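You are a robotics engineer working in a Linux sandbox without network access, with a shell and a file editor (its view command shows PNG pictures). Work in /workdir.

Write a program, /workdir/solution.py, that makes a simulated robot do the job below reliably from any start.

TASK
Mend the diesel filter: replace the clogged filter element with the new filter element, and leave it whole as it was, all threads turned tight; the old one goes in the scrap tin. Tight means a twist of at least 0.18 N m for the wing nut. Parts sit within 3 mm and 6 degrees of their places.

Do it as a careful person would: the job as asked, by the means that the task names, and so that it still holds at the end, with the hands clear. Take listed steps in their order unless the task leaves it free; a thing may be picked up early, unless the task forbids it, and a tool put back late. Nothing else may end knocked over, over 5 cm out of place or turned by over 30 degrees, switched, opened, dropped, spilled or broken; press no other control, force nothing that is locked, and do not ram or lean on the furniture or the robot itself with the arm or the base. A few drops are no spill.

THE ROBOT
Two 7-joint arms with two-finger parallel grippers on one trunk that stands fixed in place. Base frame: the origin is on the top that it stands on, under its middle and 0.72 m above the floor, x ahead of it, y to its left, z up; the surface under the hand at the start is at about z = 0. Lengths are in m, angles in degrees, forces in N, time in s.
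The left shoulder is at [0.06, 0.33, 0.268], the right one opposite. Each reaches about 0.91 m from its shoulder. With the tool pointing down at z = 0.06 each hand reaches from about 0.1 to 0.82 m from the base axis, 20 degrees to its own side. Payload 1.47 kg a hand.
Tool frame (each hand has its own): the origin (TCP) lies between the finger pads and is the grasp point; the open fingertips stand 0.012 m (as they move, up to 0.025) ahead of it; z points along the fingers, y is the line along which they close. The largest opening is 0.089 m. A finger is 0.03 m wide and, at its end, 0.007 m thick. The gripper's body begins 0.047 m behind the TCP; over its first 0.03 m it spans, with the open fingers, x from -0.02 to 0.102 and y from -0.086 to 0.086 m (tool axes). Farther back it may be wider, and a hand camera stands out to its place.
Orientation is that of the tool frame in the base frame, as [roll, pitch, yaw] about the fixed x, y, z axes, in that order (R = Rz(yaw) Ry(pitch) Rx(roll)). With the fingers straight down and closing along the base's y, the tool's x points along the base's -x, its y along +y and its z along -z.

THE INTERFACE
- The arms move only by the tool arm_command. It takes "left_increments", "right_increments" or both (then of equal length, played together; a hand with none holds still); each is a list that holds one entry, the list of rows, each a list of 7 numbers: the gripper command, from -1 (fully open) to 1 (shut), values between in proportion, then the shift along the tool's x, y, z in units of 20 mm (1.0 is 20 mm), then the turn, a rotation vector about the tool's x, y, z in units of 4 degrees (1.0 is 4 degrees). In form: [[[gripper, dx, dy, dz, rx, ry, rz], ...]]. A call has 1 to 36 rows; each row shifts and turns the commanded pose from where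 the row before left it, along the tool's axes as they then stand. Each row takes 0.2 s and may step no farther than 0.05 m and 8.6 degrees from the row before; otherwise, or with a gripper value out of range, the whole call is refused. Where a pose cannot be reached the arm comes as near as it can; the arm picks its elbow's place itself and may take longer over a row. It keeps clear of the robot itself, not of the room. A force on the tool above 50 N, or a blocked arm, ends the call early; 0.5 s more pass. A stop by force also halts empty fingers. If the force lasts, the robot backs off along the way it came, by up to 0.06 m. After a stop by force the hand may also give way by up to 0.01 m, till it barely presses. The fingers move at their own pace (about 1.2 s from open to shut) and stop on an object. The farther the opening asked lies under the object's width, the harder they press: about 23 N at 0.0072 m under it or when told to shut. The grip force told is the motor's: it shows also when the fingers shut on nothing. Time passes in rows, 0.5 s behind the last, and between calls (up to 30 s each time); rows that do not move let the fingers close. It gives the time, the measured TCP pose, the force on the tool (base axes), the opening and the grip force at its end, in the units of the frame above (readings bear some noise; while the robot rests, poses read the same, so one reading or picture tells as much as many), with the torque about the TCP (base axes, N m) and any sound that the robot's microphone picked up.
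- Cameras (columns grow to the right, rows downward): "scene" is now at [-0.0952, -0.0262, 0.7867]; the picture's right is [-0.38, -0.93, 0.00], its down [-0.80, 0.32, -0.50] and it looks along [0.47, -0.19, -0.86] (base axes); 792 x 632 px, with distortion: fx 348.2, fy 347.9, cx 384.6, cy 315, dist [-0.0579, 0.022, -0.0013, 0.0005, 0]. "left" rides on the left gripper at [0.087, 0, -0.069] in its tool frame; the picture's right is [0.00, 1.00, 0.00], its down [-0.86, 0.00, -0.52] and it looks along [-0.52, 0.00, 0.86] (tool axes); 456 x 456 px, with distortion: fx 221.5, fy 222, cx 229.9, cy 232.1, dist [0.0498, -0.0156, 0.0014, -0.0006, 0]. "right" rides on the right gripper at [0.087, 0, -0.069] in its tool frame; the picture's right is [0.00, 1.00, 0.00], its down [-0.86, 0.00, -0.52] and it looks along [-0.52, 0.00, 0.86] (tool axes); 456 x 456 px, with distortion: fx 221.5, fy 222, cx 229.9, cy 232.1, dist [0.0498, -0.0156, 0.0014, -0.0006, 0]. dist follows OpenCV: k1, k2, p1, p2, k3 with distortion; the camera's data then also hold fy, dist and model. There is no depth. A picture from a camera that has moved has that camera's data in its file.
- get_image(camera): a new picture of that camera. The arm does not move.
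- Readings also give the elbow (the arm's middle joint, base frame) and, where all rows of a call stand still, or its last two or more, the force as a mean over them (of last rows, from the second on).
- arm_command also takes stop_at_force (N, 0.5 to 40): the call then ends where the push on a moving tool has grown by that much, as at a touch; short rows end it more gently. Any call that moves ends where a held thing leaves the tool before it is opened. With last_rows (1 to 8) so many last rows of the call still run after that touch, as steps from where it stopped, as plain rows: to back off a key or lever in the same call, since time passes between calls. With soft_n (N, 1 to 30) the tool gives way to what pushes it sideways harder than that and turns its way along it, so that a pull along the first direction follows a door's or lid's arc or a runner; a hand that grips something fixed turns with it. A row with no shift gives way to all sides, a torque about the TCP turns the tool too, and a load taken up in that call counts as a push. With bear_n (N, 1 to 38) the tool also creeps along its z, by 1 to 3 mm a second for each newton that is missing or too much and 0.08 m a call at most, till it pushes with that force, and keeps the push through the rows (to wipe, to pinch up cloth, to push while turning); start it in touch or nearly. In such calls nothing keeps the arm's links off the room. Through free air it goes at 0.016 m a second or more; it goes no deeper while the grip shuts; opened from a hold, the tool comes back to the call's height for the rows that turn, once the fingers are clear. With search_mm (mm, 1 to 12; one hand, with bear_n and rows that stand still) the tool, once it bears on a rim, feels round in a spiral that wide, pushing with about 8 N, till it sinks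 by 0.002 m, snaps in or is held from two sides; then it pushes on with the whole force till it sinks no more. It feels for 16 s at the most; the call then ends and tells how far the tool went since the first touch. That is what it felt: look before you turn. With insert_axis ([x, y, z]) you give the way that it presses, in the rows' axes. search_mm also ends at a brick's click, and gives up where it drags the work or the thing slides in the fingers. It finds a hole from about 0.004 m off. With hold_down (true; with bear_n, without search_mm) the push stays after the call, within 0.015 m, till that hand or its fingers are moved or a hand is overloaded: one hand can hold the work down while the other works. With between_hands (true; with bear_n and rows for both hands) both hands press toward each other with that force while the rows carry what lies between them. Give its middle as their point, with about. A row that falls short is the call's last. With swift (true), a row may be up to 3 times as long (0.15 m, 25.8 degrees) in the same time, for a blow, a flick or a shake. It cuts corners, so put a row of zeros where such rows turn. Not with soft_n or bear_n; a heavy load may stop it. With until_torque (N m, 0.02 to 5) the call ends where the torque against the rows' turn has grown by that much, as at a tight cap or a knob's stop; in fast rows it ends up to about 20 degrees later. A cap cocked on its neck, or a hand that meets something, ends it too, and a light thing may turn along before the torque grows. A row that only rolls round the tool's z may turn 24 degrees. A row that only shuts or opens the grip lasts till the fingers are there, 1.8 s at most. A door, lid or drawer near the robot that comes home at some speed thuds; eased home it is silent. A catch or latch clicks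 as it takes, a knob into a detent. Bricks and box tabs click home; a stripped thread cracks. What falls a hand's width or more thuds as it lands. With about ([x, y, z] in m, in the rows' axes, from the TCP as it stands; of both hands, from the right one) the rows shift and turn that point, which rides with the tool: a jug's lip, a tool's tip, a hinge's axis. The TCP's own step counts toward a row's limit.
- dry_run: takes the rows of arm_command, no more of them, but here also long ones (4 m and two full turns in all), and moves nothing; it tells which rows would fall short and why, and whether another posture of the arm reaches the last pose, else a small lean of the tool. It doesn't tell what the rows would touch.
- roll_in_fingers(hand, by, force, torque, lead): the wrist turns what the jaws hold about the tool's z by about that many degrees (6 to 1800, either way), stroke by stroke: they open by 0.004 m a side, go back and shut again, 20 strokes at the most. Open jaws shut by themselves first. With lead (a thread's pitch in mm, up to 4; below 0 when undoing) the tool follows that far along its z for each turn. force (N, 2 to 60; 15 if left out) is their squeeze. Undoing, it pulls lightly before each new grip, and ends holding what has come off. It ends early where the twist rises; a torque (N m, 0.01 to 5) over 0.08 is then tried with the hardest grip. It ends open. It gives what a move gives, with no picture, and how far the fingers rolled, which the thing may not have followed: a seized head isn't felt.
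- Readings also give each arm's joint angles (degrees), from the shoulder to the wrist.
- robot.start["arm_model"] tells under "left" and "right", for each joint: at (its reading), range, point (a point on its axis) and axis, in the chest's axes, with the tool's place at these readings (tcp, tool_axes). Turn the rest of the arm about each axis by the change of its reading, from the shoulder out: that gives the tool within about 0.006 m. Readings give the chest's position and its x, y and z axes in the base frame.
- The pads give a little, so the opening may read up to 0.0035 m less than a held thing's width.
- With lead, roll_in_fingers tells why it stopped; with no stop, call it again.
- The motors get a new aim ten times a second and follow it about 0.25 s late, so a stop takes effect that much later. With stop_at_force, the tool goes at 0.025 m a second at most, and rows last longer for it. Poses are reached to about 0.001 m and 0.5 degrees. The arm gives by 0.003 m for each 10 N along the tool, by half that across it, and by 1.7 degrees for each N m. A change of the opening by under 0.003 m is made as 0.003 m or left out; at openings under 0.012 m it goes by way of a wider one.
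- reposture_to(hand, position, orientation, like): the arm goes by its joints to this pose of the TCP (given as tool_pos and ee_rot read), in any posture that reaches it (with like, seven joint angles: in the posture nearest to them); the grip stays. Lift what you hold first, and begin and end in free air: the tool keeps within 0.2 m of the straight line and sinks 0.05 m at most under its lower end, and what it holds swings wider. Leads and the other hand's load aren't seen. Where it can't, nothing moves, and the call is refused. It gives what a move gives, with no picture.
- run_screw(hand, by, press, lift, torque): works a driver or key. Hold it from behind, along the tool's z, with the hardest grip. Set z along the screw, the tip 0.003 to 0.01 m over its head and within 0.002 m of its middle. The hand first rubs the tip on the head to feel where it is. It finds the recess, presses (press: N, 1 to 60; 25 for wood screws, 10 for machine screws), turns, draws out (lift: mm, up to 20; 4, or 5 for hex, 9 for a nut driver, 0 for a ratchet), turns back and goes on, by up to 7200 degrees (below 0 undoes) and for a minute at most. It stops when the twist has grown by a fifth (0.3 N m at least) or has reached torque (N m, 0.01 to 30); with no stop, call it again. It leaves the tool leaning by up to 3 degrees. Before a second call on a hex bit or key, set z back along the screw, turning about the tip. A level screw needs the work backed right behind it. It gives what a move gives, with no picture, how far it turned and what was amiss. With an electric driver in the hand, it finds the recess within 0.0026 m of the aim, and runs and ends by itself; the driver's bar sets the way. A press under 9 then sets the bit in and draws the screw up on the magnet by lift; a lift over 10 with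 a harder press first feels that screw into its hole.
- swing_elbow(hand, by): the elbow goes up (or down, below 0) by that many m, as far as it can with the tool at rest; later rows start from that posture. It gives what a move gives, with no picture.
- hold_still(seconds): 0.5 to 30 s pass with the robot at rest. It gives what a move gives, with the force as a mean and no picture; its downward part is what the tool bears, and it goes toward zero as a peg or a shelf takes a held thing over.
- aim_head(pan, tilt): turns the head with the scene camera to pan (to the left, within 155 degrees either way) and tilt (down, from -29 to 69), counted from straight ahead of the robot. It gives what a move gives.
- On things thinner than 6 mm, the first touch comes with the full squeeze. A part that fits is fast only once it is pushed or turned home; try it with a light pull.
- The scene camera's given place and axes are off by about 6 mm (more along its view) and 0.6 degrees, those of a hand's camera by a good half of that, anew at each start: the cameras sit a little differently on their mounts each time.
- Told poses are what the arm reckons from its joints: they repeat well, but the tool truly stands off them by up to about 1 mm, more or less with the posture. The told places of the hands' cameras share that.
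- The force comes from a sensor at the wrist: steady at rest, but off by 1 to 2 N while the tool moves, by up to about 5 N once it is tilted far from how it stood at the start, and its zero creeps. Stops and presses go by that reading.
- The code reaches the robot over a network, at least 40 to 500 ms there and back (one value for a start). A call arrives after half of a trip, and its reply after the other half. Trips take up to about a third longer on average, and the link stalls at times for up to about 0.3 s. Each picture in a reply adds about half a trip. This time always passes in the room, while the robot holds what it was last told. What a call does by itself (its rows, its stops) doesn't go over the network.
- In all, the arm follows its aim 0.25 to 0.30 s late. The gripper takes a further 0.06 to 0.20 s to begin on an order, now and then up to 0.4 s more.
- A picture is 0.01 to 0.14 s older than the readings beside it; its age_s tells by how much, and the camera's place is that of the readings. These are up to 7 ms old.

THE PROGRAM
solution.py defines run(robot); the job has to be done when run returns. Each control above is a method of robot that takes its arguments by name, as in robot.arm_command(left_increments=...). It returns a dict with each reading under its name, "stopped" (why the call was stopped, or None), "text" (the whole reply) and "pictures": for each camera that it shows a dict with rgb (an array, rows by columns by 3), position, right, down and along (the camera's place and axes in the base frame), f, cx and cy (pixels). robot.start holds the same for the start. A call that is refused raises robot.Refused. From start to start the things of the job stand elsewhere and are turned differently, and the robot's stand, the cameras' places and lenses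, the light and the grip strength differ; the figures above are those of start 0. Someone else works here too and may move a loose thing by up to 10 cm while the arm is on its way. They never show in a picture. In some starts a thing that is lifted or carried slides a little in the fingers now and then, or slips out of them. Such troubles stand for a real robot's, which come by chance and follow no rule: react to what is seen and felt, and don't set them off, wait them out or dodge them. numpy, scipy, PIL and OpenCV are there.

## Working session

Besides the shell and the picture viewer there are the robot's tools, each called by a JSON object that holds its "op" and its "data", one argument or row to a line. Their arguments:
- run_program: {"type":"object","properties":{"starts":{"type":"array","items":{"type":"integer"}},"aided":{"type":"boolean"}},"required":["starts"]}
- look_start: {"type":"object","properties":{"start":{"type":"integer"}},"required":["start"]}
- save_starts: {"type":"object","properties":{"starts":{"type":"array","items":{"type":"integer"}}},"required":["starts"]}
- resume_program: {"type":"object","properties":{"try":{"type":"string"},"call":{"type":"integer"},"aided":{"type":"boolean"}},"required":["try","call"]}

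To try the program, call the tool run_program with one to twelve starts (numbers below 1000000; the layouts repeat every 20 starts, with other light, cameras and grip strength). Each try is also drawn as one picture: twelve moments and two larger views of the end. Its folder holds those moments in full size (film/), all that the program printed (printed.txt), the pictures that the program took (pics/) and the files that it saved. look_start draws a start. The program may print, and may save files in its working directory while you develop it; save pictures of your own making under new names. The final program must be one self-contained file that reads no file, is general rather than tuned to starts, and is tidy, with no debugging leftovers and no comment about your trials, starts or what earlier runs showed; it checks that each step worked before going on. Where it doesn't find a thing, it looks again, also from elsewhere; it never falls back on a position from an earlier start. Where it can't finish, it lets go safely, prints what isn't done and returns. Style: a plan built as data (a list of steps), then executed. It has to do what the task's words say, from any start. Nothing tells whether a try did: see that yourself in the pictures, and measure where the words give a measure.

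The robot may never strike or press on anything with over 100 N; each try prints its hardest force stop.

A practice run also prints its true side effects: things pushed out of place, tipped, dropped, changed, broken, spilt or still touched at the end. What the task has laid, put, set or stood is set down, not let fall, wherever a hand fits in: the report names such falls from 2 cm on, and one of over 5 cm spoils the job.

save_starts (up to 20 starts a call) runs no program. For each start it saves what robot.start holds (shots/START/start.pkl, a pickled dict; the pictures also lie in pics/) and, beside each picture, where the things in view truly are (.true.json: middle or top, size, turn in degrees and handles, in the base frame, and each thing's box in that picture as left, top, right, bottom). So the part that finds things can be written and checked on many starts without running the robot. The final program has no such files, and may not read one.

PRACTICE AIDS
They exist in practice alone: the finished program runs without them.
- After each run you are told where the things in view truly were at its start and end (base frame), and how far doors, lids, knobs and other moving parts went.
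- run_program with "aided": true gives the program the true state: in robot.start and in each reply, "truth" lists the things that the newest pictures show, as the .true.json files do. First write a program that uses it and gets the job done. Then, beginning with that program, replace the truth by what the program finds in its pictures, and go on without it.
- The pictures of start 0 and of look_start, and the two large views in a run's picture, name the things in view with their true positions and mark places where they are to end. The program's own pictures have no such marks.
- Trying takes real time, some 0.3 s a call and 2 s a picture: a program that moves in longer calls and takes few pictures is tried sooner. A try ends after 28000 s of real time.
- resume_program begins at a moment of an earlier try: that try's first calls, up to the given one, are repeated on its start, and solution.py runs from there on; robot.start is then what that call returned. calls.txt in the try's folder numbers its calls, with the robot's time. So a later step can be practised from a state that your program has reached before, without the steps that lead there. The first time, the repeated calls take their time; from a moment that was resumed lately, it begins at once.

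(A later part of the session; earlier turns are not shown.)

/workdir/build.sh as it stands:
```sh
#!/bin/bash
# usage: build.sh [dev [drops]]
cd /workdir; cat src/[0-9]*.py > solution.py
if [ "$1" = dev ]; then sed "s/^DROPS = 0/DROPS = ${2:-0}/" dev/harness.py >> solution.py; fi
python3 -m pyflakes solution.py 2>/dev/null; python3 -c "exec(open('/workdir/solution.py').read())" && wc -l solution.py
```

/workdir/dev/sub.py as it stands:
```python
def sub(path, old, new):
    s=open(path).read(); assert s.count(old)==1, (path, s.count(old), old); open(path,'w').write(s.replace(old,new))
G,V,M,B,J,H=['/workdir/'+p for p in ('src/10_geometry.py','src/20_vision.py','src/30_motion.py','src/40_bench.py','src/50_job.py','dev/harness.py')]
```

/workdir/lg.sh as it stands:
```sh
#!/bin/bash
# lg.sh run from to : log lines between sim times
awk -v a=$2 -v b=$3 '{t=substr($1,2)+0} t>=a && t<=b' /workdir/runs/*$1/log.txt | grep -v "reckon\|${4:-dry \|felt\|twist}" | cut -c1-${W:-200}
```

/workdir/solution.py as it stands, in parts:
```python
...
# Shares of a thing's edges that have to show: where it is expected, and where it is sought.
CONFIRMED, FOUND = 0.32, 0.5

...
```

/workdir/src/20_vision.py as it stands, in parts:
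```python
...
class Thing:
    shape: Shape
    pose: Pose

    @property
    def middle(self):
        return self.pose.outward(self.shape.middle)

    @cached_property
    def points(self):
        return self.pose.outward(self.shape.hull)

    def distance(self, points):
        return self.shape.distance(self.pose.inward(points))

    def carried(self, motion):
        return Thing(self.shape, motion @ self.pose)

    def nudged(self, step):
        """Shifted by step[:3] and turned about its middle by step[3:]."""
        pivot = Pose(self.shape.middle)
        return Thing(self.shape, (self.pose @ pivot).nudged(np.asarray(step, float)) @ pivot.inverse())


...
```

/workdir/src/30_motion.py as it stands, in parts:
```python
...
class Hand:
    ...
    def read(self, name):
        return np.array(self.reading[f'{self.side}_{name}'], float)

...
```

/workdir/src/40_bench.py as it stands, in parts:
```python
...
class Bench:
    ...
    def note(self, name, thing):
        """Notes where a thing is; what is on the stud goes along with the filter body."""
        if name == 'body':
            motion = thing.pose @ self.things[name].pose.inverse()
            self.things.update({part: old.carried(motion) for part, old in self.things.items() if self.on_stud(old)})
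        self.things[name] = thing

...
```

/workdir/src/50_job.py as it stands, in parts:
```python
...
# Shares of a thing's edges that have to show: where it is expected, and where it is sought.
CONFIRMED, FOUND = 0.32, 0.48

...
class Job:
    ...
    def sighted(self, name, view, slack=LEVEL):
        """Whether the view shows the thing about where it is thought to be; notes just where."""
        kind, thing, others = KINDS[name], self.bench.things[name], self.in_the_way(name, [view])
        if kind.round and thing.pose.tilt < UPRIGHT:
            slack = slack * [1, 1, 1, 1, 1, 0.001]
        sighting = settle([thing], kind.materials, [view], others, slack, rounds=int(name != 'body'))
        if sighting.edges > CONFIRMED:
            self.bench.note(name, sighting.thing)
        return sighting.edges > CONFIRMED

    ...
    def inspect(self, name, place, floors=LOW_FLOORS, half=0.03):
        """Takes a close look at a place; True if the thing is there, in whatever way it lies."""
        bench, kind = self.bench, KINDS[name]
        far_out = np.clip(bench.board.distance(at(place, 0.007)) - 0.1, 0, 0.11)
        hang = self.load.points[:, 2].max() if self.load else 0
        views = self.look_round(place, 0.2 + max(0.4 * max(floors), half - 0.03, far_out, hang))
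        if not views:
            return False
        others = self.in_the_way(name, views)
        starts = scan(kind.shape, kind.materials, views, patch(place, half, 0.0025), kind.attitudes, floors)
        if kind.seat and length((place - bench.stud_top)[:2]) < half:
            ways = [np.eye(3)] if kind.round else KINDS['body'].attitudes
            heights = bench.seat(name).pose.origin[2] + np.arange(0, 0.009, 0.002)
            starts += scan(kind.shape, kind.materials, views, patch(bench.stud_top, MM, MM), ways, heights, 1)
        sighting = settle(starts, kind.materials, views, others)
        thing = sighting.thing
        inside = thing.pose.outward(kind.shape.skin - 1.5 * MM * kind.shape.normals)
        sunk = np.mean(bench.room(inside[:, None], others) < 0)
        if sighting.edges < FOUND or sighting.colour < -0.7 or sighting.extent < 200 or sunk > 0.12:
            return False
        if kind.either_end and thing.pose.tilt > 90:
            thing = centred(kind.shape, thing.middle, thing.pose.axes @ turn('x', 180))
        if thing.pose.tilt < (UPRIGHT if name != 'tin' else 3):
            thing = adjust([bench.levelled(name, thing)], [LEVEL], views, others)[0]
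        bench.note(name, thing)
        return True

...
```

```bash
cd /workdir && python3 - <<'E'
exec(open('dev/sub.py').read())
sub(V,'''    @property
    def score(self):''','''    @property
    def trust(self):
        return self.edges + 0.1 * max(self.colour, 0)

    @property
    def score(self):''')
sub(J,'''        if sighting.edges > CONFIRMED:
            self.bench.note(name, sighting.thing)
        return sighting.edges > CONFIRMED''','''        if sighting.trust > CONFIRMED:
            self.bench.note(name, sighting.thing)
        return sighting.trust > CONFIRMED''')
sub(J,"if sighting.edges < FOUND or","if sighting.trust < FOUND or")
sub(J,"CONFIRMED, FOUND = 0.32, 0.48","CONFIRMED, FOUND = 0.32, 0.5")
E
grep -h "sighted.* False" runs/01[456]*/log.txt | cut -c1-150; grep -h "sighted.* True" runs/01[56]*/log.txt | awk '{split($6,a,"="); if(a[2]<0.45) print}' | cut -c1-150 | head -20; ./build.sh dev 2
```

```text
[637]   sighted p66 False plate e=0.19 c=-0.29 x=469 at (446.8 41.4 22.0) tilt 0 | true d=(-2.2 -30.6 0.0) tilt 0
[404]   sighted p33 False new e=0.17 c=-1.00 x=694 at (391.1 -111.9 50.1) tilt 0 | true d=(58.1 -4.9 0.1) tilt 0
[653]   sighted p60 False cover e=0.10 c=-0.45 x=1115 at (390.0 -62.1 49.6) tilt 0 | true d=(-23.0 37.9 -0.4) tilt 0
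[523]   sighted p51 False tin e=0.28 c=-0.84 x=381 at (262.4 -50.9 32.6) tilt 0 | true d=(52.4 44.1 -0.4) tilt 0
[350]   sighted p29 False tin e=0.22 c=-0.63 x=493 at (279.9 -44.9 32.6) tilt 0 | true d=(52.9 31.1 -0.4) tilt 0
[450]   sighted p43 False old e=0.31 c=0.81 x=842 at (227.0 62.5 38.8) tilt 89 | true d=(-0.0 -0.5 -1.2) tilt 90
[605]   sighted p64 False plate e=0.24 c=0.19 x=498 at (195.1 21.4 22.0) tilt 0 | true d=(6.1 -0.6 0.0) tilt 0
[526]   sighted p55 True old e=0.43 c=0.85 x=838 at (226.9 63.1 39.2) tilt 88 | true d=(-0.1 0.1 -0.8) tilt 90
1728 solution.py
```

{"op": "run_program", "data": {
  "starts": [120,124,134,137,122,145,146,148,149,150,152,158],
  "aided": true
}}

```text
start 120: the program ran to its end; ended at 632 s after 342 calls; force stops 0; side effects: none; picture: runs/017_start120/film.png
truly, at the start (base frame, m): new filter element middle [0.406, -0.204, 0.05], turned 57.0 degrees; filter cover middle [0.3, -0.009, 0.106], turned -90.0 degrees; copper washer middle [0.3, -0.009, 0.143], turned -90.0 degrees; wing nut middle [0.3, -0.009, 0.157], turned -90.0 degrees; scrap tin middle [0.24, -0.184, 0.033], turned -90.0 degrees; rubber seal middle [0.321, -0.309, 0.033], turned -90.0 degrees; ball joint middle [0.58, 0.247, 0.014], turned 122.0 degrees; small nut middle [0.492, 0.226, 0.007], turned -50.0 degrees; thick short bolt middle [0.452, 0.219, 0.011], turned 67.0 degrees; rubber seal middle [0.263, -0.309, 0.033], turned -90.0 degrees; rubber seal middle [0.379, -0.309, 0.033], turned -90.0 degrees; ball stud middle [0.544, 0.262, 0.016], turned to -0.0 degrees (shut 0.0, open 22.0); small nut middle [0.476, 0.237, 0.007], turned -30.0 degrees; flat washer middle [0.503, 0.243, 0.005], turned -90.0 degrees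; parts tray middle [0.618, 0.216, 0.014], turned -51.0 degrees; thin short bolt middle [0.478, 0.255, 0.009], turned 105.0 degrees
truly, at the end (base frame, m): new filter element middle [0.406, -0.204, 0.05], turned 57.0 degrees; filter cover middle [0.3, -0.009, 0.106], turned -90.0 degrees; copper washer middle [0.3, -0.009, 0.143], turned -90.0 degrees; wing nut middle [0.45, 0.028, 0.011], turned 166.0 degrees; scrap tin middle [0.24, -0.184, 0.033], turned -90.0 degrees; filter body middle [0.3, -0.009, 0.084], turned -90.0 degrees; filter board middle [0.3, -0.084, 0.008], turned -90.0 degrees; rubber seal middle [0.321, -0.309, 0.033], turned -90.0 degrees; rubber seal middle [0.263, -0.309, 0.033], turned -90.0 degrees; rubber seal middle [0.379, -0.309, 0.033], turned -90.0 degrees; rubber seal middle [0.205, -0.309, 0.033], turned -90.0 degrees; wash basin middle [0.551, 0.7, 0.169], turned -90.0 degrees; dust ring middle [0.321, -0.389, 0.033], turned -90.0 degrees; emery paper middle [0.489, 0.728, 0.114], its own corners [[0.482, 0.699, 0.104], [0.519, 0.732, 0.104], [0.494, 0.758, 0.104], [0.456, 0.725, 0.11]], 85% lying open; dust ring middle [0.263, -0.389, 0.033], turned -90.0 degrees; dust ring middle [0.379, -0.389, 0.033], turned -90.0 degrees
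truly, parts that move: ball stud turns from 0 (shut) to 22 (open) degrees: -0 at the start, -0 to -0 on the way, -0 at the end
213:DROP nut 6 17 | 220:wing nut has slipped out of hand | 278:there is no way to get at wing nut | 354:there is no way to get at wing nut | 424:there is no way to get at wing nut | 499:there is no way to get at wing nut | 574:there is no way to get at wing nut | 616:there is no way to get at wing nut | 632:Not done: undo wing nut and set it aside; set copper washer aside; set t=632

start 124: the program ran to its end; ended at 882 s after 553 calls; force stops 0; side effects: none; picture: runs/017_start124/film.png
truly, at the start (base frame, m): new filter element middle [0.558, 0.027, 0.025], turned 84.0 degrees; filter cover middle [0.35, 0.191, 0.106], turned -90.0 degrees; copper washer middle [0.35, 0.191, 0.143], turned -90.0 degrees; wing nut middle [0.35, 0.191, 0.157], turned -90.0 degrees; scrap tin middle [0.305, 0.016, 0.033], turned -107.0 degrees; rubber seal middle [0.429, -0.109, 0.033], turned -90.0 degrees; rubber seal middle [0.371, -0.109, 0.033], turned -90.0 degrees; rubber seal middle [0.313, -0.109, 0.033], turned -90.0 degrees; dust ring middle [0.429, -0.189, 0.033], turned -90.0 degrees; dust ring middle [0.371, -0.189, 0.033], turned -90.0 degrees; filter board middle [0.35, 0.116, 0.008], turned -90.0 degrees; rubber seal middle [0.255, -0.109, 0.033], turned -90.0 degrees; dust ring middle [0.313, -0.189, 0.033], turned -90.0 degrees; filter body middle [0.35, 0.191, 0.084], turned -90.0 degrees; thick short bolt middle [0.502, 0.419, 0.011], turned 67.0 degrees; pebble middle [0.654, -0.116, 0.004], turned -71.0 degrees
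truly, at the end (base frame, m): new filter element middle [0.35, 0.191, 0.07], turned 29.0 degrees; pressure plate middle [0.283, 0.232, 0.028], turned -105.0 degrees; filter cover middle [0.431, 0.008, 0.05], turned -90.0 degrees; copper washer middle [0.256, 0.14, 0.018], turned -90.0 degrees; wing nut middle [0.255, 0.194, 0.027], turned -180.0 degrees; clogged filter element middle [0.305, 0.017, 0.054], turned -107.0 degrees; scrap tin middle [0.305, 0.016, 0.033], turned -107.0 degrees; filter body middle [0.35, 0.191, 0.084], turned -90.0 degrees; filter board middle [0.35, 0.116, 0.008], turned -90.0 degrees; rubber seal middle [0.371, -0.109, 0.033], turned -90.0 degrees; rubber seal middle [0.313, -0.109, 0.033], turned -90.0 degrees; rubber seal middle [0.429, -0.109, 0.033], turned -90.0 degrees; rubber seal middle [0.255, -0.109, 0.033], turned -90.0 degrees; dust ring middle [0.371, -0.189, 0.033], turned -90.0 degrees; dust ring middle [0.313, -0.189, 0.033], turned -90.0 degrees; dust ring middle [0.429, -0.189, 0.033], turned -90.0 degrees
truly, parts that move: ball stud turns from 0 (shut) to 22 (open) degrees: -0 at the start, -0 to -0 on the way, -0 at the end
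120:DROP new 8 13 | 127:new filter element has slipped out of hand | 183:right arm did not get there: out of reach | 630:DROP plate 1 8 | 636:pressure plate has slipped out of hand | 661:there is no way to get at pressure plate | 699:there is no way to get at pressure plate | 742:there is no way to get at pressure plate | 782:there is no way to get at pressure plate | 822:there is no way to get at pressure plate | 865:there is no way to get at pressure plate | 882:Not done: fit pressure plate; fit cover; fit copper washer; start wing t=882

start 134: the program ran to its end; ended at 163 s after 107 calls; force stops 0; side effects: none; picture: runs/017_start134/film.png
truly, at the start (base frame, m): new filter element middle [0.549, -0.015, 0.025], turned 95.0 degrees; filter cover middle [0.35, 0.091, 0.106], turned -90.0 degrees; copper washer middle [0.35, 0.091, 0.143], turned -90.0 degrees; wing nut middle [0.35, 0.091, 0.157], turned -90.0 degrees; scrap tin middle [0.298, -0.092, 0.033], turned -79.0 degrees; filter board middle [0.35, 0.016, 0.008], turned -90.0 degrees; rubber seal middle [0.371, -0.209, 0.033], turned -90.0 degrees; rubber seal middle [0.429, -0.209, 0.033], turned -90.0 degrees; filter body middle [0.35, 0.091, 0.084], turned -90.0 degrees; rubber seal middle [0.313, -0.209, 0.033], turned -90.0 degrees; rubber seal middle [0.255, -0.209, 0.033], turned -90.0 degrees; dust ring middle [0.371, -0.289, 0.033], turned -90.0 degrees; dust ring middle [0.429, -0.289, 0.033], turned -90.0 degrees; dust ring middle [0.313, -0.289, 0.033], turned -90.0 degrees; dust ring middle [0.255, -0.289, 0.033], turned -90.0 degrees; thick short bolt middle [0.502, 0.319, 0.011], turned 67.0 degrees
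truly, at the end (base frame, m): new filter element middle [0.498, 0.02, 0.037], turned 59.0 degrees; filter cover middle [0.35, 0.091, 0.106], turned -90.0 degrees; copper washer middle [0.35, 0.091, 0.143], turned -90.0 degrees; wing nut middle [0.35, 0.091, 0.157], turned -90.0 degrees; scrap tin middle [0.298, -0.092, 0.033], turned -79.0 degrees; filter board middle [0.35, 0.016, 0.008], turned -90.0 degrees; filter body middle [0.35, 0.091, 0.084], turned -90.0 degrees; rubber seal middle [0.429, -0.209, 0.033], turned -90.0 degrees; rubber seal middle [0.371, -0.209, 0.033], turned -90.0 degrees; rubber seal middle [0.313, -0.209, 0.033], turned -90.0 degrees; pebble middle [0.654, -0.216, 0.004], turned -71.0 degrees; thick short bolt middle [0.502, 0.319, 0.011], turned 67.0 degrees; small nut middle [0.542, 0.326, 0.007], turned -50.0 degrees; rubber seal middle [0.255, -0.209, 0.033], turned -90.0 degrees; small nut middle [0.526, 0.337, 0.007], turned -30.0 degrees; dust ring middle [0.371, -0.289, 0.033], turned -90.0 degrees
120:right arm did not get there: out of reach | 124:it found no way there; nothing moved | 128:it found no way there; nothing moved | 131:it found no way there; nothing moved | 135:it found no way there; nothing moved | 139:it found no way there; nothing moved | 143:it found no way there; nothing moved | 147:it found no way there; nothing moved | 163:Not done: have new element stand ready; undo wing nut and set it aside t=163

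start 137: the program ran to its end; ended at 954 s after 502 calls; force stops 0; side effects: none; picture: runs/017_start137/film.png
truly, at the start (base frame, m): new filter element middle [0.544, -0.063, 0.025], turned 86.0 degrees; filter cover middle [0.35, 0.141, 0.106], turned -90.0 degrees; copper washer middle [0.35, 0.141, 0.143], turned -90.0 degrees; wing nut middle [0.35, 0.141, 0.157], turned -90.0 degrees; scrap tin middle [0.29, -0.034, 0.033], turned -90.0 degrees; filter body middle [0.35, 0.141, 0.084], turned -90.0 degrees; thick short bolt middle [0.502, 0.369, 0.011], turned 67.0 degrees; small nut middle [0.526, 0.387, 0.007], turned -30.0 degrees; thin short bolt middle [0.528, 0.405, 0.009], turned 105.0 degrees; big nut middle [0.519, 0.421, 0.009], turned -70.0 degrees; small nut middle [0.542, 0.376, 0.007], turned -50.0 degrees; rubber seal middle [0.371, -0.159, 0.033], turned -90.0 degrees; rubber seal middle [0.429, -0.159, 0.033], turned -90.0 degrees; flat washer middle [0.553, 0.393, 0.005], turned -90.0 degrees; big nut middle [0.545, 0.427, 0.009], turned -90.0 degrees; rubber seal middle [0.313, -0.159, 0.033], turned -90.0 degrees
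truly, at the end (base frame, m): new filter element middle [0.444, 0.143, 0.05], turned -1.0 degrees; filter cover middle [0.35, 0.141, 0.106], turned -90.0 degrees; copper washer middle [0.35, 0.141, 0.143], turned -90.0 degrees; wing nut middle [0.233, 0.12, 0.023], turned -32.0 degrees; scrap tin middle [0.29, -0.034, 0.033], turned -90.0 degrees; filter body middle [0.35, 0.141, 0.084], turned -90.0 degrees; filter board middle [0.35, 0.066, 0.008], turned -90.0 degrees; rubber seal middle [0.371, -0.159, 0.033], turned -90.0 degrees; rubber seal middle [0.313, -0.159, 0.033], turned -90.0 degrees; rubber seal middle [0.429, -0.159, 0.033], turned -90.0 degrees; rubber seal middle [0.255, -0.159, 0.033], turned -90.0 degrees; dust ring middle [0.371, -0.239, 0.033], turned -90.0 degrees; dust ring middle [0.313, -0.239, 0.033], turned -90.0 degrees; dust ring middle [0.429, -0.239, 0.033], turned -90.0 degrees; dust ring middle [0.255, -0.239, 0.033], turned -90.0 degrees
truly, parts that move: ball stud turns from 0 (shut) to 22 (open) degrees: -0 at the start, -0 to -0 on the way, -0 at the end
269:DROP nut 2 6 | 275:wing nut has slipped out of hand | 418:there is no way to get at wing nut | 489:there is no way to get at wing nut | 588:there is no way to get at wing nut | 710:right arm did not get there: out of reach | 811:there is no way to get at wing nut | 935:there is no way to get at wing nut | 954:Not done: undo wing nut and set it aside; set copper washer aside; set t=954

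start 122: the program ran to its end; ended at 676 s after 357 calls; force stops 0; side effects: none; picture: runs/017_start122/film.png
truly, at the start (base frame, m): new filter element middle [0.514, -0.126, 0.035], turned 54.0 degrees; filter cover middle [0.35, 0.041, 0.106], turned -90.0 degrees; copper washer middle [0.35, 0.041, 0.143], turned -90.0 degrees; wing nut middle [0.35, 0.041, 0.157], turned -90.0 degrees; scrap tin middle [0.257, -0.121, 0.033], turned 126.0 degrees; rubber seal middle [0.371, -0.259, 0.033], turned -90.0 degrees; filter body middle [0.35, 0.041, 0.084], turned -90.0 degrees; rubber seal middle [0.313, -0.259, 0.033], turned -90.0 degrees; rubber seal middle [0.429, -0.259, 0.033], turned -90.0 degrees; rubber seal middle [0.255, -0.259, 0.033], turned -90.0 degrees; filter board middle [0.35, -0.034, 0.008], turned -90.0 degrees; dust ring middle [0.371, -0.339, 0.033], turned -90.0 degrees; dust ring middle [0.313, -0.339, 0.033], turned -90.0 degrees; dust ring middle [0.429, -0.339, 0.033], turned -90.0 degrees; thick short bolt middle [0.502, 0.269, 0.011], turned 67.0 degrees; dust ring middle [0.255, -0.339, 0.033], turned -90.0 degrees
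truly, at the end (base frame, m): new filter element middle [0.514, -0.126, 0.035], turned 54.0 degrees; filter cover middle [0.35, 0.041, 0.106], turned -90.0 degrees; copper washer middle [0.35, 0.04, 0.143], turned -90.0 degrees; wing nut middle [0.49, 0.066, 0.013], turned -67.0 degrees; scrap tin middle [0.257, -0.121, 0.033], turned 126.0 degrees; filter body middle [0.35, 0.041, 0.084], turned -90.0 degrees; filter board middle [0.35, -0.034, 0.008], turned -90.0 degrees; rubber seal middle [0.371, -0.259, 0.033], turned -90.0 degrees; rubber seal middle [0.313, -0.259, 0.033], turned -90.0 degrees; rubber seal middle [0.429, -0.259, 0.033], turned -90.0 degrees; rubber seal middle [0.255, -0.259, 0.033], turned -90.0 degrees; dust ring middle [0.371, -0.339, 0.033], turned -90.0 degrees; dust ring middle [0.313, -0.339, 0.033], turned -90.0 degrees; dust ring middle [0.429, -0.339, 0.033], turned -90.0 degrees; dust ring middle [0.255, -0.339, 0.033], turned -90.0 degrees
truly, parts that move: ball stud turns from 0 (shut) to 22 (open) degrees: -0 at the start, -0 to -0 on the way, -0 at the end
206:DROP nut 2 17 | 211:wing nut has slipped out of hand | 302:there is no way to get at wing nut | 376:there is no way to get at wing nut | 450:there is no way to get at wing nut | 523:there is no way to get at wing nut | 590:there is no way to get at wing nut | 661:there is no way to get at wing nut | 676:Not done: undo wing nut and set it aside; set copper washer aside; set t=676

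start 145: the program ran to its end; ended at 828 s after 533 calls; force stops 0; side effects: df tin was pushed out of place; df clogged was dropped, not set down; picture: runs/017_start145/film.png
truly, at the start (base frame, m): new filter element middle [0.437, -0.025, 0.05], turned 175.0 degrees; filter cover middle [0.35, 0.091, 0.106], turned -90.0 degrees; copper washer middle [0.35, 0.091, 0.143], turned -90.0 degrees; wing nut middle [0.35, 0.091, 0.157], turned -90.0 degrees; scrap tin middle [0.19, -0.065, 0.028], turned 114.0 degrees; filter body middle [0.35, 0.091, 0.084], turned -90.0 degrees; thick short bolt middle [0.502, 0.319, 0.011], turned 67.0 degrees; small nut middle [0.526, 0.337, 0.007], turned -30.0 degrees; small nut middle [0.542, 0.326, 0.007], turned -50.0 degrees; rubber seal middle [0.371, -0.209, 0.033], turned -90.0 degrees; thin short bolt middle [0.528, 0.355, 0.009], turned 105.0 degrees; rubber seal middle [0.429, -0.209, 0.033], turned -90.0 degrees; rubber seal middle [0.313, -0.209, 0.033], turned -90.0 degrees; big nut middle [0.519, 0.371, 0.009], turned -70.0 degrees; filter board middle [0.35, 0.016, 0.008], turned -90.0 degrees; flat washer middle [0.553, 0.343, 0.005], turned -90.0 degrees
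truly, at the end (base frame, m): new filter element middle [0.437, -0.025, 0.05], turned 175.0 degrees; pressure plate middle [0.437, -0.111, 0.022], turned 45.0 degrees; filter cover middle [0.344, -0.056, 0.05], turned -90.0 degrees; copper washer middle [0.257, 0.089, 0.018], turned -90.0 degrees; wing nut middle [0.445, 0.108, 0.027], turned 44.0 degrees; clogged filter element middle [0.151, -0.05, 0.03], turned 99.0 degrees; scrap tin middle [0.153, -0.044, 0.018], turned 98.0 degrees; filter body middle [0.35, 0.091, 0.084], turned -90.0 degrees; filter board middle [0.35, 0.016, 0.008], turned -90.0 degrees; rubber seal middle [0.371, -0.209, 0.033], turned -90.0 degrees; rubber seal middle [0.313, -0.209, 0.033], turned -90.0 degrees; rubber seal middle [0.429, -0.209, 0.033], turned -90.0 degrees; rubber seal middle [0.255, -0.209, 0.033], turned -90.0 degrees; dust ring middle [0.371, -0.289, 0.033], turned -90.0 degrees; dust ring middle [0.313, -0.289, 0.033], turned -90.0 degrees; dust ring middle [0.429, -0.289, 0.033], turned -90.0 degrees
truly, parts that move: ball stud turns from 0 (shut) to 22 (open) degrees: -0 at the start, -0 to -0 on the way, -0 at the end
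206:DROP nut 16 17 | 214:wing nut has slipped out of hand | 399:DROP old 19 23 | 408:clogged filter element has slipped out of hand | 468:fingers did not get round clogged filter element | 536:fingers did not get round clogged filter element | 610:fingers did not get round clogged filter element | 678:fingers did not get round clogged filter element | 748:fingers did not get round clogged filter element | 818:fingers did not get round clogged filter element | 828:Not done: put clogged element in scrap tin; fit new element; fit press t=828

start 146: the program ran to its end; ended at 940 s after 603 calls; force stops 0; side effects: none; picture: runs/017_start146/film.png
truly, at the start (base frame, m): new filter element middle [0.561, -0.078, 0.025], turned -84.0 degrees; filter cover middle [0.35, 0.091, 0.106], turned -90.0 degrees; copper washer middle [0.35, 0.091, 0.143], turned -90.0 degrees; wing nut middle [0.35, 0.091, 0.157], turned -90.0 degrees; scrap tin middle [0.266, -0.086, 0.033], turned 28.0 degrees; rubber seal middle [0.371, -0.209, 0.033], turned -90.0 degrees; rubber seal middle [0.429, -0.209, 0.033], turned -90.0 degrees; rubber seal middle [0.313, -0.209, 0.033], turned -90.0 degrees; rubber seal middle [0.255, -0.209, 0.033], turned -90.0 degrees; filter board middle [0.35, 0.016, 0.008], turned -90.0 degrees; dust ring middle [0.371, -0.289, 0.033], turned -90.0 degrees; dust ring middle [0.429, -0.289, 0.033], turned -90.0 degrees; dust ring middle [0.313, -0.289, 0.033], turned -90.0 degrees; filter body middle [0.35, 0.091, 0.084], turned -90.0 degrees; dust ring middle [0.255, -0.289, 0.033], turned -90.0 degrees; thick short bolt middle [0.502, 0.319, 0.011], turned 67.0 degrees
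truly, at the end (base frame, m): new filter element middle [0.35, 0.092, 0.07], turned -150.0 degrees; filter cover middle [0.35, 0.092, 0.106], turned -90.0 degrees; copper washer middle [0.349, 0.091, 0.142], turned -116.0 degrees; wing nut middle [0.35, 0.091, 0.157], turned -105.0 degrees; clogged filter element middle [0.265, -0.084, 0.054], turned 89.0 degrees; scrap tin middle [0.266, -0.086, 0.033], turned 28.0 degrees; filter body middle [0.35, 0.091, 0.084], turned -90.0 degrees; filter board middle [0.35, 0.016, 0.008], turned -90.0 degrees; rubber seal middle [0.371, -0.209, 0.033], turned -90.0 degrees; rubber seal middle [0.313, -0.209, 0.033], turned -90.0 degrees; rubber seal middle [0.429, -0.209, 0.033], turned -90.0 degrees; rubber seal middle [0.255, -0.209, 0.033], turned -90.0 degrees; dust ring middle [0.371, -0.289, 0.033], turned -90.0 degrees; dust ring middle [0.313, -0.289, 0.033], turned -90.0 degrees; dust ring middle [0.429, -0.289, 0.033], turned -90.0 degrees; dust ring middle [0.255, -0.289, 0.033], turned -90.0 degrees
truly, parts that move: ball stud turns from 0 (shut) to 22 (open) degrees: -0 at the start, -0 to -0 on the way, -0 at the end
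287:DROP washer 3 5 | 292:copper washer has slipped out of hand | 413:FAULT tin | 413:scrap tin is not where it was | 440:DROP old 8 9 | 447:clogged filter element has slipped out of hand | 914:The wing nut is turned tight with 0.29 N m. | 940:The filter is mended. t=940

start 148: the program ran to its end; ended at 444 s after 294 calls; force stops 0; side effects: none; picture: runs/017_start148/film.png
truly, at the start (base frame, m): new filter element middle [0.439, -0.023, 0.05], turned 93.0 degrees; filter cover middle [0.35, 0.091, 0.106], turned -90.0 degrees; copper washer middle [0.35, 0.091, 0.143], turned -90.0 degrees; wing nut middle [0.35, 0.091, 0.157], turned -90.0 degrees; scrap tin middle [0.29, -0.084, 0.033], turned -90.0 degrees; filter body middle [0.35, 0.091, 0.084], turned -90.0 degrees; rubber seal middle [0.371, -0.209, 0.033], turned -90.0 degrees; rubber seal middle [0.429, -0.209, 0.033], turned -90.0 degrees; rubber seal middle [0.313, -0.209, 0.033], turned -90.0 degrees; filter board middle [0.35, 0.016, 0.008], turned -90.0 degrees; thick short bolt middle [0.502, 0.319, 0.011], turned 67.0 degrees; rubber seal middle [0.255, -0.209, 0.033], turned -90.0 degrees; dust ring middle [0.371, -0.289, 0.033], turned -90.0 degrees; dust ring middle [0.429, -0.289, 0.033], turned -90.0 degrees; dust ring middle [0.313, -0.289, 0.033], turned -90.0 degrees; small nut middle [0.526, 0.337, 0.007], turned -30.0 degrees
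truly, at the end (base frame, m): new filter element middle [0.439, -0.023, 0.05], turned 93.0 degrees; filter cover middle [0.35, 0.09, 0.106], turned -90.0 degrees; copper washer middle [0.35, 0.09, 0.143], turned -90.0 degrees; wing nut middle [0.439, 0.041, 0.027], turned 74.0 degrees; scrap tin middle [0.29, -0.084, 0.033], turned -90.0 degrees; filter body middle [0.35, 0.09, 0.084], turned -90.0 degrees; filter board middle [0.35, 0.016, 0.008], turned -90.0 degrees; rubber seal middle [0.371, -0.209, 0.033], turned -90.0 degrees; rubber seal middle [0.313, -0.209, 0.033], turned -90.0 degrees; rubber seal middle [0.429, -0.209, 0.033], turned -90.0 degrees; rubber seal middle [0.255, -0.209, 0.033], turned -90.0 degrees; dust ring middle [0.371, -0.289, 0.033], turned -90.0 degrees; dust ring middle [0.313, -0.289, 0.033], turned -90.0 degrees; dust ring middle [0.429, -0.289, 0.033], turned -90.0 degrees; dust ring middle [0.255, -0.289, 0.033], turned -90.0 degrees
truly, parts that move: ball stud turns from 0 (shut) to 22 (open) degrees: -0 at the start, -0 to -0 on the way, -0 at the end
198:DROP nut 11 17 | 205:wing nut has slipped out of hand | 238:wing nut is not where it was | 268:there is no way to get at wing nut | 307:there is no way to get at wing nut | 346:there is no way to get at wing nut | 386:there is no way to get at wing nut | 426:there is no way to get at wing nut | 444:Not done: undo wing nut and set it aside; set copper washer aside; set t=444

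start 149: the program ran to its end; ended at 632 s after 395 calls; force stops 0; side effects: none; picture: runs/017_start149/film.png
truly, at the start (base frame, m): new filter element middle [0.429, -0.078, 0.05], turned 70.0 degrees; filter cover middle [0.35, 0.041, 0.106], turned -90.0 degrees; copper washer middle [0.35, 0.041, 0.143], turned -90.0 degrees; wing nut middle [0.35, 0.041, 0.157], turned -90.0 degrees; scrap tin middle [0.274, -0.152, 0.033], turned 96.0 degrees; rubber seal middle [0.371, -0.259, 0.033], turned -90.0 degrees; rubber seal middle [0.313, -0.259, 0.033], turned -90.0 degrees; rubber seal middle [0.429, -0.259, 0.033], turned -90.0 degrees; rubber seal middle [0.255, -0.259, 0.033], turned -90.0 degrees; dust ring middle [0.371, -0.339, 0.033], turned -90.0 degrees; dust ring middle [0.313, -0.339, 0.033], turned -90.0 degrees; dust ring middle [0.429, -0.339, 0.033], turned -90.0 degrees; dust ring middle [0.255, -0.339, 0.033], turned -90.0 degrees; filter board middle [0.35, -0.034, 0.008], turned -90.0 degrees; filter body middle [0.35, 0.041, 0.084], turned -90.0 degrees; lorry joint cross middle [0.33, -0.486, 0.094], turned -90.0 degrees
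truly, at the end (base frame, m): new filter element middle [0.429, -0.078, 0.05], turned 70.0 degrees; pressure plate middle [0.35, 0.041, 0.112], turned -90.0 degrees; filter cover middle [0.311, -0.071, 0.049], turned -83.0 degrees; copper washer middle [0.256, 0.04, 0.018], turned -90.0 degrees; wing nut middle [0.446, 0.057, 0.027], turned 45.0 degrees; clogged filter element middle [0.35, 0.041, 0.07], turned -90.0 degrees; scrap tin middle [0.248, -0.162, 0.033], turned 110.0 degrees; filter body middle [0.35, 0.041, 0.084], turned -90.0 degrees; filter board middle [0.35, -0.034, 0.008], turned -90.0 degrees; rubber seal middle [0.371, -0.259, 0.033], turned -90.0 degrees; rubber seal middle [0.313, -0.259, 0.033], turned -90.0 degrees; rubber seal middle [0.429, -0.259, 0.033], turned -90.0 degrees; rubber seal middle [0.255, -0.259, 0.033], turned -90.0 degrees; dust ring middle [0.371, -0.339, 0.033], turned -90.0 degrees; dust ring middle [0.313, -0.339, 0.033], turned -90.0 degrees; dust ring middle [0.429, -0.339, 0.033], turned -90.0 degrees
truly, parts that move: ball stud turns from 0 (shut) to 22 (open) degrees: -0 at the start, -0 to -0 on the way, -0 at the end
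270:DROP cover 4 8 | 276:filter cover has slipped out of hand | 351:there is no way to get at filter cover | 402:there is no way to get at filter cover | 453:there is no way to get at filter cover | 507:there is no way to get at filter cover | 560:there is no way to get at filter cover | 609:there is no way to get at filter cover | 632:Not done: set cover aside; set pressure plate aside; put clogged eleme t=632

start 150: the program ran to its end; ended at 1089 s after 766 calls; force stops 0; side effects: df cover on the floor; picture: runs/017_start150/film.png
truly, at the start (base frame, m): new filter element middle [0.519, -0.09, 0.035], turned -49.0 degrees; filter cover middle [0.35, 0.091, 0.106], turned -90.0 degrees; copper washer middle [0.35, 0.091, 0.143], turned -90.0 degrees; wing nut middle [0.35, 0.091, 0.157], turned -90.0 degrees; scrap tin middle [0.393, -0.088, 0.033], turned 22.0 degrees; filter body middle [0.35, 0.091, 0.084], turned -90.0 degrees; filter board middle [0.35, 0.016, 0.008], turned -90.0 degrees; rubber seal middle [0.371, -0.209, 0.033], turned -90.0 degrees; rubber seal middle [0.313, -0.209, 0.033], turned -90.0 degrees; rubber seal middle [0.429, -0.209, 0.033], turned -90.0 degrees; thick short bolt middle [0.502, 0.319, 0.011], turned 67.0 degrees; rubber seal middle [0.255, -0.209, 0.033], turned -90.0 degrees; dust ring middle [0.371, -0.289, 0.033], turned -90.0 degrees; dust ring middle [0.313, -0.289, 0.033], turned -90.0 degrees; dust ring middle [0.429, -0.289, 0.033], turned -90.0 degrees; small nut middle [0.526, 0.337, 0.007], turned -30.0 degrees
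truly, at the end (base frame, m): new filter element middle [0.519, -0.09, 0.035], turned -49.0 degrees; pressure plate middle [0.35, 0.092, 0.112], turned -90.0 degrees; filter cover middle [-0.271, -0.826, -0.686], turned 150.0 degrees; copper washer middle [0.252, 0.089, 0.018], turned -94.0 degrees; wing nut middle [0.447, 0.106, 0.027], turned 45.0 degrees; clogged filter element middle [0.35, 0.091, 0.07], turned -90.0 degrees; scrap tin middle [0.393, -0.088, 0.033], turned 22.0 degrees; filter body middle [0.35, 0.091, 0.084], turned -90.0 degrees; filter board middle [0.35, 0.016, 0.008], turned -90.0 degrees; rubber seal middle [0.371, -0.209, 0.033], turned -90.0 degrees; rubber seal middle [0.313, -0.209, 0.033], turned -90.0 degrees; rubber seal middle [0.429, -0.209, 0.033], turned -90.0 degrees; rubber seal middle [0.255, -0.209, 0.033], turned -90.0 degrees; dust ring middle [0.371, -0.289, 0.033], turned -90.0 degrees; dust ring middle [0.313, -0.289, 0.033], turned -90.0 degrees; dust ring middle [0.429, -0.289, 0.033], turned -90.0 degrees
truly, parts that move: ball stud turns from 0 (shut) to 22 (open) degrees: -0 at the start, -0 to -0 on the way, -0 at the end
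258:copper washer has slipped out of hand | 307:DROP washer 3 4 | 313:copper washer has slipped out of hand | 362:DROP cover 2 6 | 368:filter cover has slipped out of hand | 487:right arm did not get there: out of reach | 576:right arm did not get there: out of reach | 710:filter cover is not to be found | 826:filter cover is not to be found | 946:right arm did not get there: out of reach | 1069:filter cover is not to be found | 1089:Not done: set cover aside; set pressure plate aside; put clogged eleme t=1089

start 152: the program ran to its end; ended at 841 s after 478 calls; force stops 0; side effects: none; picture: runs/017_start152/film.png
truly, at the start (base frame, m): new filter element middle [0.392, -0.116, 0.05], turned 139.0 degrees; filter cover middle [0.3, 0.091, 0.106], turned -90.0 degrees; copper washer middle [0.3, 0.091, 0.143], turned -90.0 degrees; wing nut middle [0.3, 0.091, 0.157], turned -90.0 degrees; scrap tin middle [0.24, -0.084, 0.033], turned -90.0 degrees; thick short bolt middle [0.452, 0.319, 0.011], turned 67.0 degrees; small nut middle [0.476, 0.337, 0.007], turned -30.0 degrees; thin short bolt middle [0.478, 0.355, 0.009], turned 105.0 degrees; small nut middle [0.492, 0.326, 0.007], turned -50.0 degrees; big nut middle [0.469, 0.371, 0.009], turned -70.0 degrees; filter body middle [0.3, 0.091, 0.084], turned -90.0 degrees; rubber seal middle [0.379, -0.209, 0.033], turned -90.0 degrees; flat washer middle [0.503, 0.343, 0.005], turned -90.0 degrees; big nut middle [0.495, 0.377, 0.009], turned -90.0 degrees; rubber seal middle [0.321, -0.209, 0.033], turned -90.0 degrees; ball stud middle [0.544, 0.362, 0.016], turned to -0.0 degrees (shut 0.0, open 22.0)
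truly, at the end (base frame, m): new filter element middle [0.301, 0.091, 0.07], turned 139.0 degrees; filter cover middle [0.3, 0.092, 0.106], turned -90.0 degrees; copper washer middle [0.301, 0.092, 0.142], turned -90.0 degrees; wing nut middle [0.3, 0.091, 0.157], turned -103.0 degrees; clogged filter element middle [0.239, -0.093, 0.054], turned -106.0 degrees; scrap tin middle [0.239, -0.093, 0.033], turned -93.0 degrees; filter body middle [0.3, 0.091, 0.084], turned -90.0 degrees; filter board middle [0.3, 0.016, 0.008], turned -90.0 degrees; rubber seal middle [0.321, -0.209, 0.033], turned -90.0 degrees; rubber seal middle [0.263, -0.209, 0.033], turned -90.0 degrees; rubber seal middle [0.379, -0.209, 0.033], turned -90.0 degrees; rubber seal middle [0.205, -0.209, 0.033], turned -90.0 degrees; dust ring middle [0.321, -0.289, 0.033], turned -90.0 degrees; dust ring middle [0.263, -0.289, 0.033], turned -90.0 degrees; dust ring middle [0.379, -0.289, 0.033], turned -90.0 degrees; dust ring middle [0.205, -0.289, 0.033], turned -90.0 degrees
truly, parts that move: ball stud turns from 0 (shut) to 22 (open) degrees: -0 at the start, -0 to -0 on the way, -0 at the end
349:DROP old 3 8 | 355:clogged filter element has slipped out of hand | 810:The wing nut is turned tight with 0.25 N m. | 840:The filter is mended. t=840

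start 158: the program ran to its end; ended at 813 s after 487 calls; force stops 0; side effects: none; picture: runs/017_start158/film.png
truly, at the start (base frame, m): new filter element middle [0.452, 0.013, 0.05], turned -66.0 degrees; filter cover middle [0.35, 0.191, 0.106], turned -90.0 degrees; copper washer middle [0.35, 0.191, 0.143], turned -90.0 degrees; wing nut middle [0.35, 0.191, 0.157], turned -90.0 degrees; scrap tin middle [0.235, 0.022, 0.033], turned 98.0 degrees; thick short bolt middle [0.502, 0.419, 0.011], turned 67.0 degrees; big nut middle [0.519, 0.471, 0.009], turned -70.0 degrees; thin short bolt middle [0.528, 0.455, 0.009], turned 105.0 degrees; small nut middle [0.526, 0.437, 0.007], turned -30.0 degrees; rubber seal middle [0.371, -0.109, 0.033], turned -90.0 degrees; big nut middle [0.545, 0.477, 0.009], turned -90.0 degrees; rubber seal middle [0.429, -0.109, 0.033], turned -90.0 degrees; small nut middle [0.542, 0.426, 0.007], turned -50.0 degrees; rubber seal middle [0.313, -0.109, 0.033], turned -90.0 degrees; flat washer middle [0.553, 0.443, 0.005], turned -90.0 degrees; ball stud middle [0.594, 0.462, 0.016], turned to -0.0 degrees (shut 0.0, open 22.0)
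truly, at the end (base frame, m): filter cover middle [0.351, 0.192, 0.106], turned -88.0 degrees; copper washer middle [0.35, 0.191, 0.142], turned -90.0 degrees; wing nut middle [0.35, 0.191, 0.157], turned -104.0 degrees; clogged filter element middle [0.232, 0.022, 0.044], turned -82.0 degrees; scrap tin middle [0.235, 0.022, 0.033], turned 98.0 degrees; filter body middle [0.35, 0.191, 0.084], turned -90.0 degrees; filter board middle [0.35, 0.116, 0.008], turned -90.0 degrees; rubber seal middle [0.371, -0.109, 0.033], turned -90.0 degrees; rubber seal middle [0.313, -0.109, 0.033], turned -90.0 degrees; rubber seal middle [0.429, -0.109, 0.033], turned -90.0 degrees; rubber seal middle [0.255, -0.109, 0.033], turned -90.0 degrees; dust ring middle [0.371, -0.189, 0.033], turned -90.0 degrees; dust ring middle [0.313, -0.189, 0.033], turned -90.0 degrees; dust ring middle [0.429, -0.189, 0.033], turned -90.0 degrees
truly, parts that move: ball stud turns from 0 (shut) to 22 (open) degrees: -0 at the start, -0 to -0 on the way, -0 at the end
346:DROP old 5 9 | 353:clogged filter element has slipped out of hand | 522:pressure plate is not where it was | 786:The wing nut is turned tight with 0.25 N m. | 812:The filter is mended. t=812
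```

```bash
cd /workdir && export W=175; ./lg.sh 017_start148 195 270 "felt\|twist" | head -20; echo; ./lg.sh 017_start120 213 280 "felt\|twist"| head -12; echo; ./lg.sh 017_start122 206 303 "felt\|twist" | head -14; echo; ./lg.sh 017_start134 60 125 "felt\|twist" | head -20
```

```text
[196]   thread False (350.3 90.4 195.6) tare 0.2 pulls [0.6, -0.2, -0.1, -0.2]
[197]  set_down nut (446.6 105.2 53.0) y-135 l0 w20
[198] DROP nut 11 17
[202]   #115 heard: thud [0.4299, 0.1027, 0.2064] [-0.2, -0.2, 0.1] w 0.0341
[205] Trouble: the wing nut has slipped out of the hand
[214]   REPOSTURE [-68.6  11.4 125.6 103.8  -9.7  82.5 -31.3]
[217]   regrouped; truth {'nut': ([0.42, 0.099, 0.027], 0)}
[227]   inspect p20 True (429.1 103.0 206.1) nut e=0.64 c=-0.02 x=770 at (420.6 98.8 27.5) tilt 2 | true d=(0.6 -0.2 0.5) tilt 0
[227]  grasp nut (428.4 98.1 43.0) y-185 l0 w65
[238]   sighted p21 False nut e=0.13 c=-1.12 x=465 at (414.7 98.3 26.8) tilt 0 | true d=(-19.3 42.3 -0.2) tilt 0
[238] Trouble: the wing nut is not where it was
[247]   regrouped; truth {'nut': ([0.439, 0.041, 0.027], 0)}
[258]   places nut ['(440.0 40.0)', '(350.3 90.4)', '(88.0 -298.0)', '(86.0 300.0)', '(604.0 78.0)'] [0.439, 0.041, 0.027]
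[268]   inspect p28 True (440.0 40.0 18.6) nut e=0.64 c=0.01 x=745 at (439.5 41.3 27.7) tilt 2 | true d=(0.5 0.3 0.7) tilt 0
[268] Trouble: there is no way to get at the wing nut

[213] DROP nut 6 17
[216]   #115 heard: thud [0.3513, -0.0013, 0.2063] [0.2, -0.4, 0.0] w 0.0338
[220] Trouble: the wing nut has slipped out of the hand
[229]   REPOSTURE [  0.9 -32.1  32.4 121.   16.4  86.8 -61.7]
[231]   regrouped; truth {'nut': ([0.45, 0.028, 0.011], 91)}
[242]   inspect p20 False (351.4 -1.3 206.3) nut e=0.56 c=0.15 x=79 at (330.0 -33.1 12.2) tilt 145 | true d=(-120.0 -61.1 1.2) tilt 91
[266]   places nut ['(446.0 24.0)', '(300.0 -9.0)', '(620.0 -130.0)', '(622.0 -214.0)', '(2.0 -22.0)'] [0.45, 0.028, 0.011]
[278]   inspect p27 True (446.0 24.0 18.6) nut e=0.69 c=0.05 x=761 at (450.9 27.9 12.6) tilt 87 | true d=(0.9 -0.1 1.6) tilt 91
[278] Trouble: there is no way to get at the wing nut

[206] DROP nut 2 17
[211] Trouble: the wing nut has slipped out of the hand
[220]   REPOSTURE [-53.   35.1 119.5 107.8 -29.9  91.2 -18.8]
[224]   regrouped; truth {'nut': ([0.49, 0.066, 0.013], 76)}
[234]   inspect p20 False (377.7 45.4 206.2) nut e=0.82 c=0.00 x=41 at (381.7 71.3 6.5) tilt 165 | true d=(-108.3 5.3 -6.5) tilt 76
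[259]   places nut ['(349.6 41.4)', '(492.0 68.0)', '(674.0 -96.0)', '(4.0 -26.0)', '(16.0 28.0)'] [0.49, 0.066, 0.013]
[270]   inspect p27 False (349.6 41.4 153.0) nut e=0.26 c=-0.31 x=1019 at (333.2 44.2 147.5) tilt 63 | true d=(-156.8 -21.8 134.5) tilt 76
[302]   inspect p30 True (492.0 68.0 18.6) nut e=0.65 c=-0.01 x=727 at (489.7 66.0 13.6) tilt 75 | true d=(-0.3 0.0 0.6) tilt 76
[302] Trouble: there is no way to get at the wing nut

[69]   inspect p13 True (299.7 -88.5 32.5) tin e=0.76 c=0.16 x=3043 at (297.9 -91.8 32.6) tilt 0 | true d=(-0.1 0.2 -0.4) tilt 0
[69] STEP clear_new call 48 cpu 20
[69]   places new ['(552.0 -12.0)'] [0.549, -0.015, 0.025]
[90]   inspect p16 True (552.0 -12.0 39.5) new e=0.60 c=0.57 x=1217 at (549.9 -13.9 23.9) tilt 86 | true d=(0.9 1.1 -1.1) tilt 90
[90]   dry right hand would fall short: row 9, 10 (row 9: the arm is stretched; short by 0.021 m and 19.0 degrees; no clear posture reaches the last po
[90]  grasp new (521.1 -15.9 28.2) y-176 l50 w68
[106]   sighted p17 True new e=0.56 c=0.73 x=466 at (549.6 -14.7 23.9) tilt 86 | true d=(0.6 0.3 -1.1) tilt 90
[111]   sighted p18 True new e=0.47 c=0.57 x=578 at (548.2 -14.9 23.9) tilt 86 | true d=(-0.8 0.1 -1.1) tilt 90
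[114]   grasped new (520.8 -17.2 28.2) y-175 l50 w0 w 0.0505
[116]  set_down new (448.7 85.4 78.9) y-225 l-45 w68
[120]   #75 right hand out of reach, approached as far as the arm can: row 6 (row 6: joint 3, 5 at its end (1 is at the shoulder); short by 0.004 m and 3.0 degrees) [0.492, 0.
[120] Trouble: the right arm did not get there: out of reach
[124]   #77 right hand out of reach, approached as far as the arm can: row 1 (row 1: joint 3, 5, 6 at its end (1 is at the shoulder); short by 0.022 m and 0.0 degrees) [0.4909
[124]   dry right hand would fall short: row 1, 2, 3 (row 1: joint 3, 5 at its end (1 is at the shoulder); short by 0.016 m and 12.0 degrees; another po
[124]   REPOSTURE [-135.5  -60.9  173.7   18.1  175.3  -94.2 -123.9]
[124] Trouble: it found no way there; nothing moved
```

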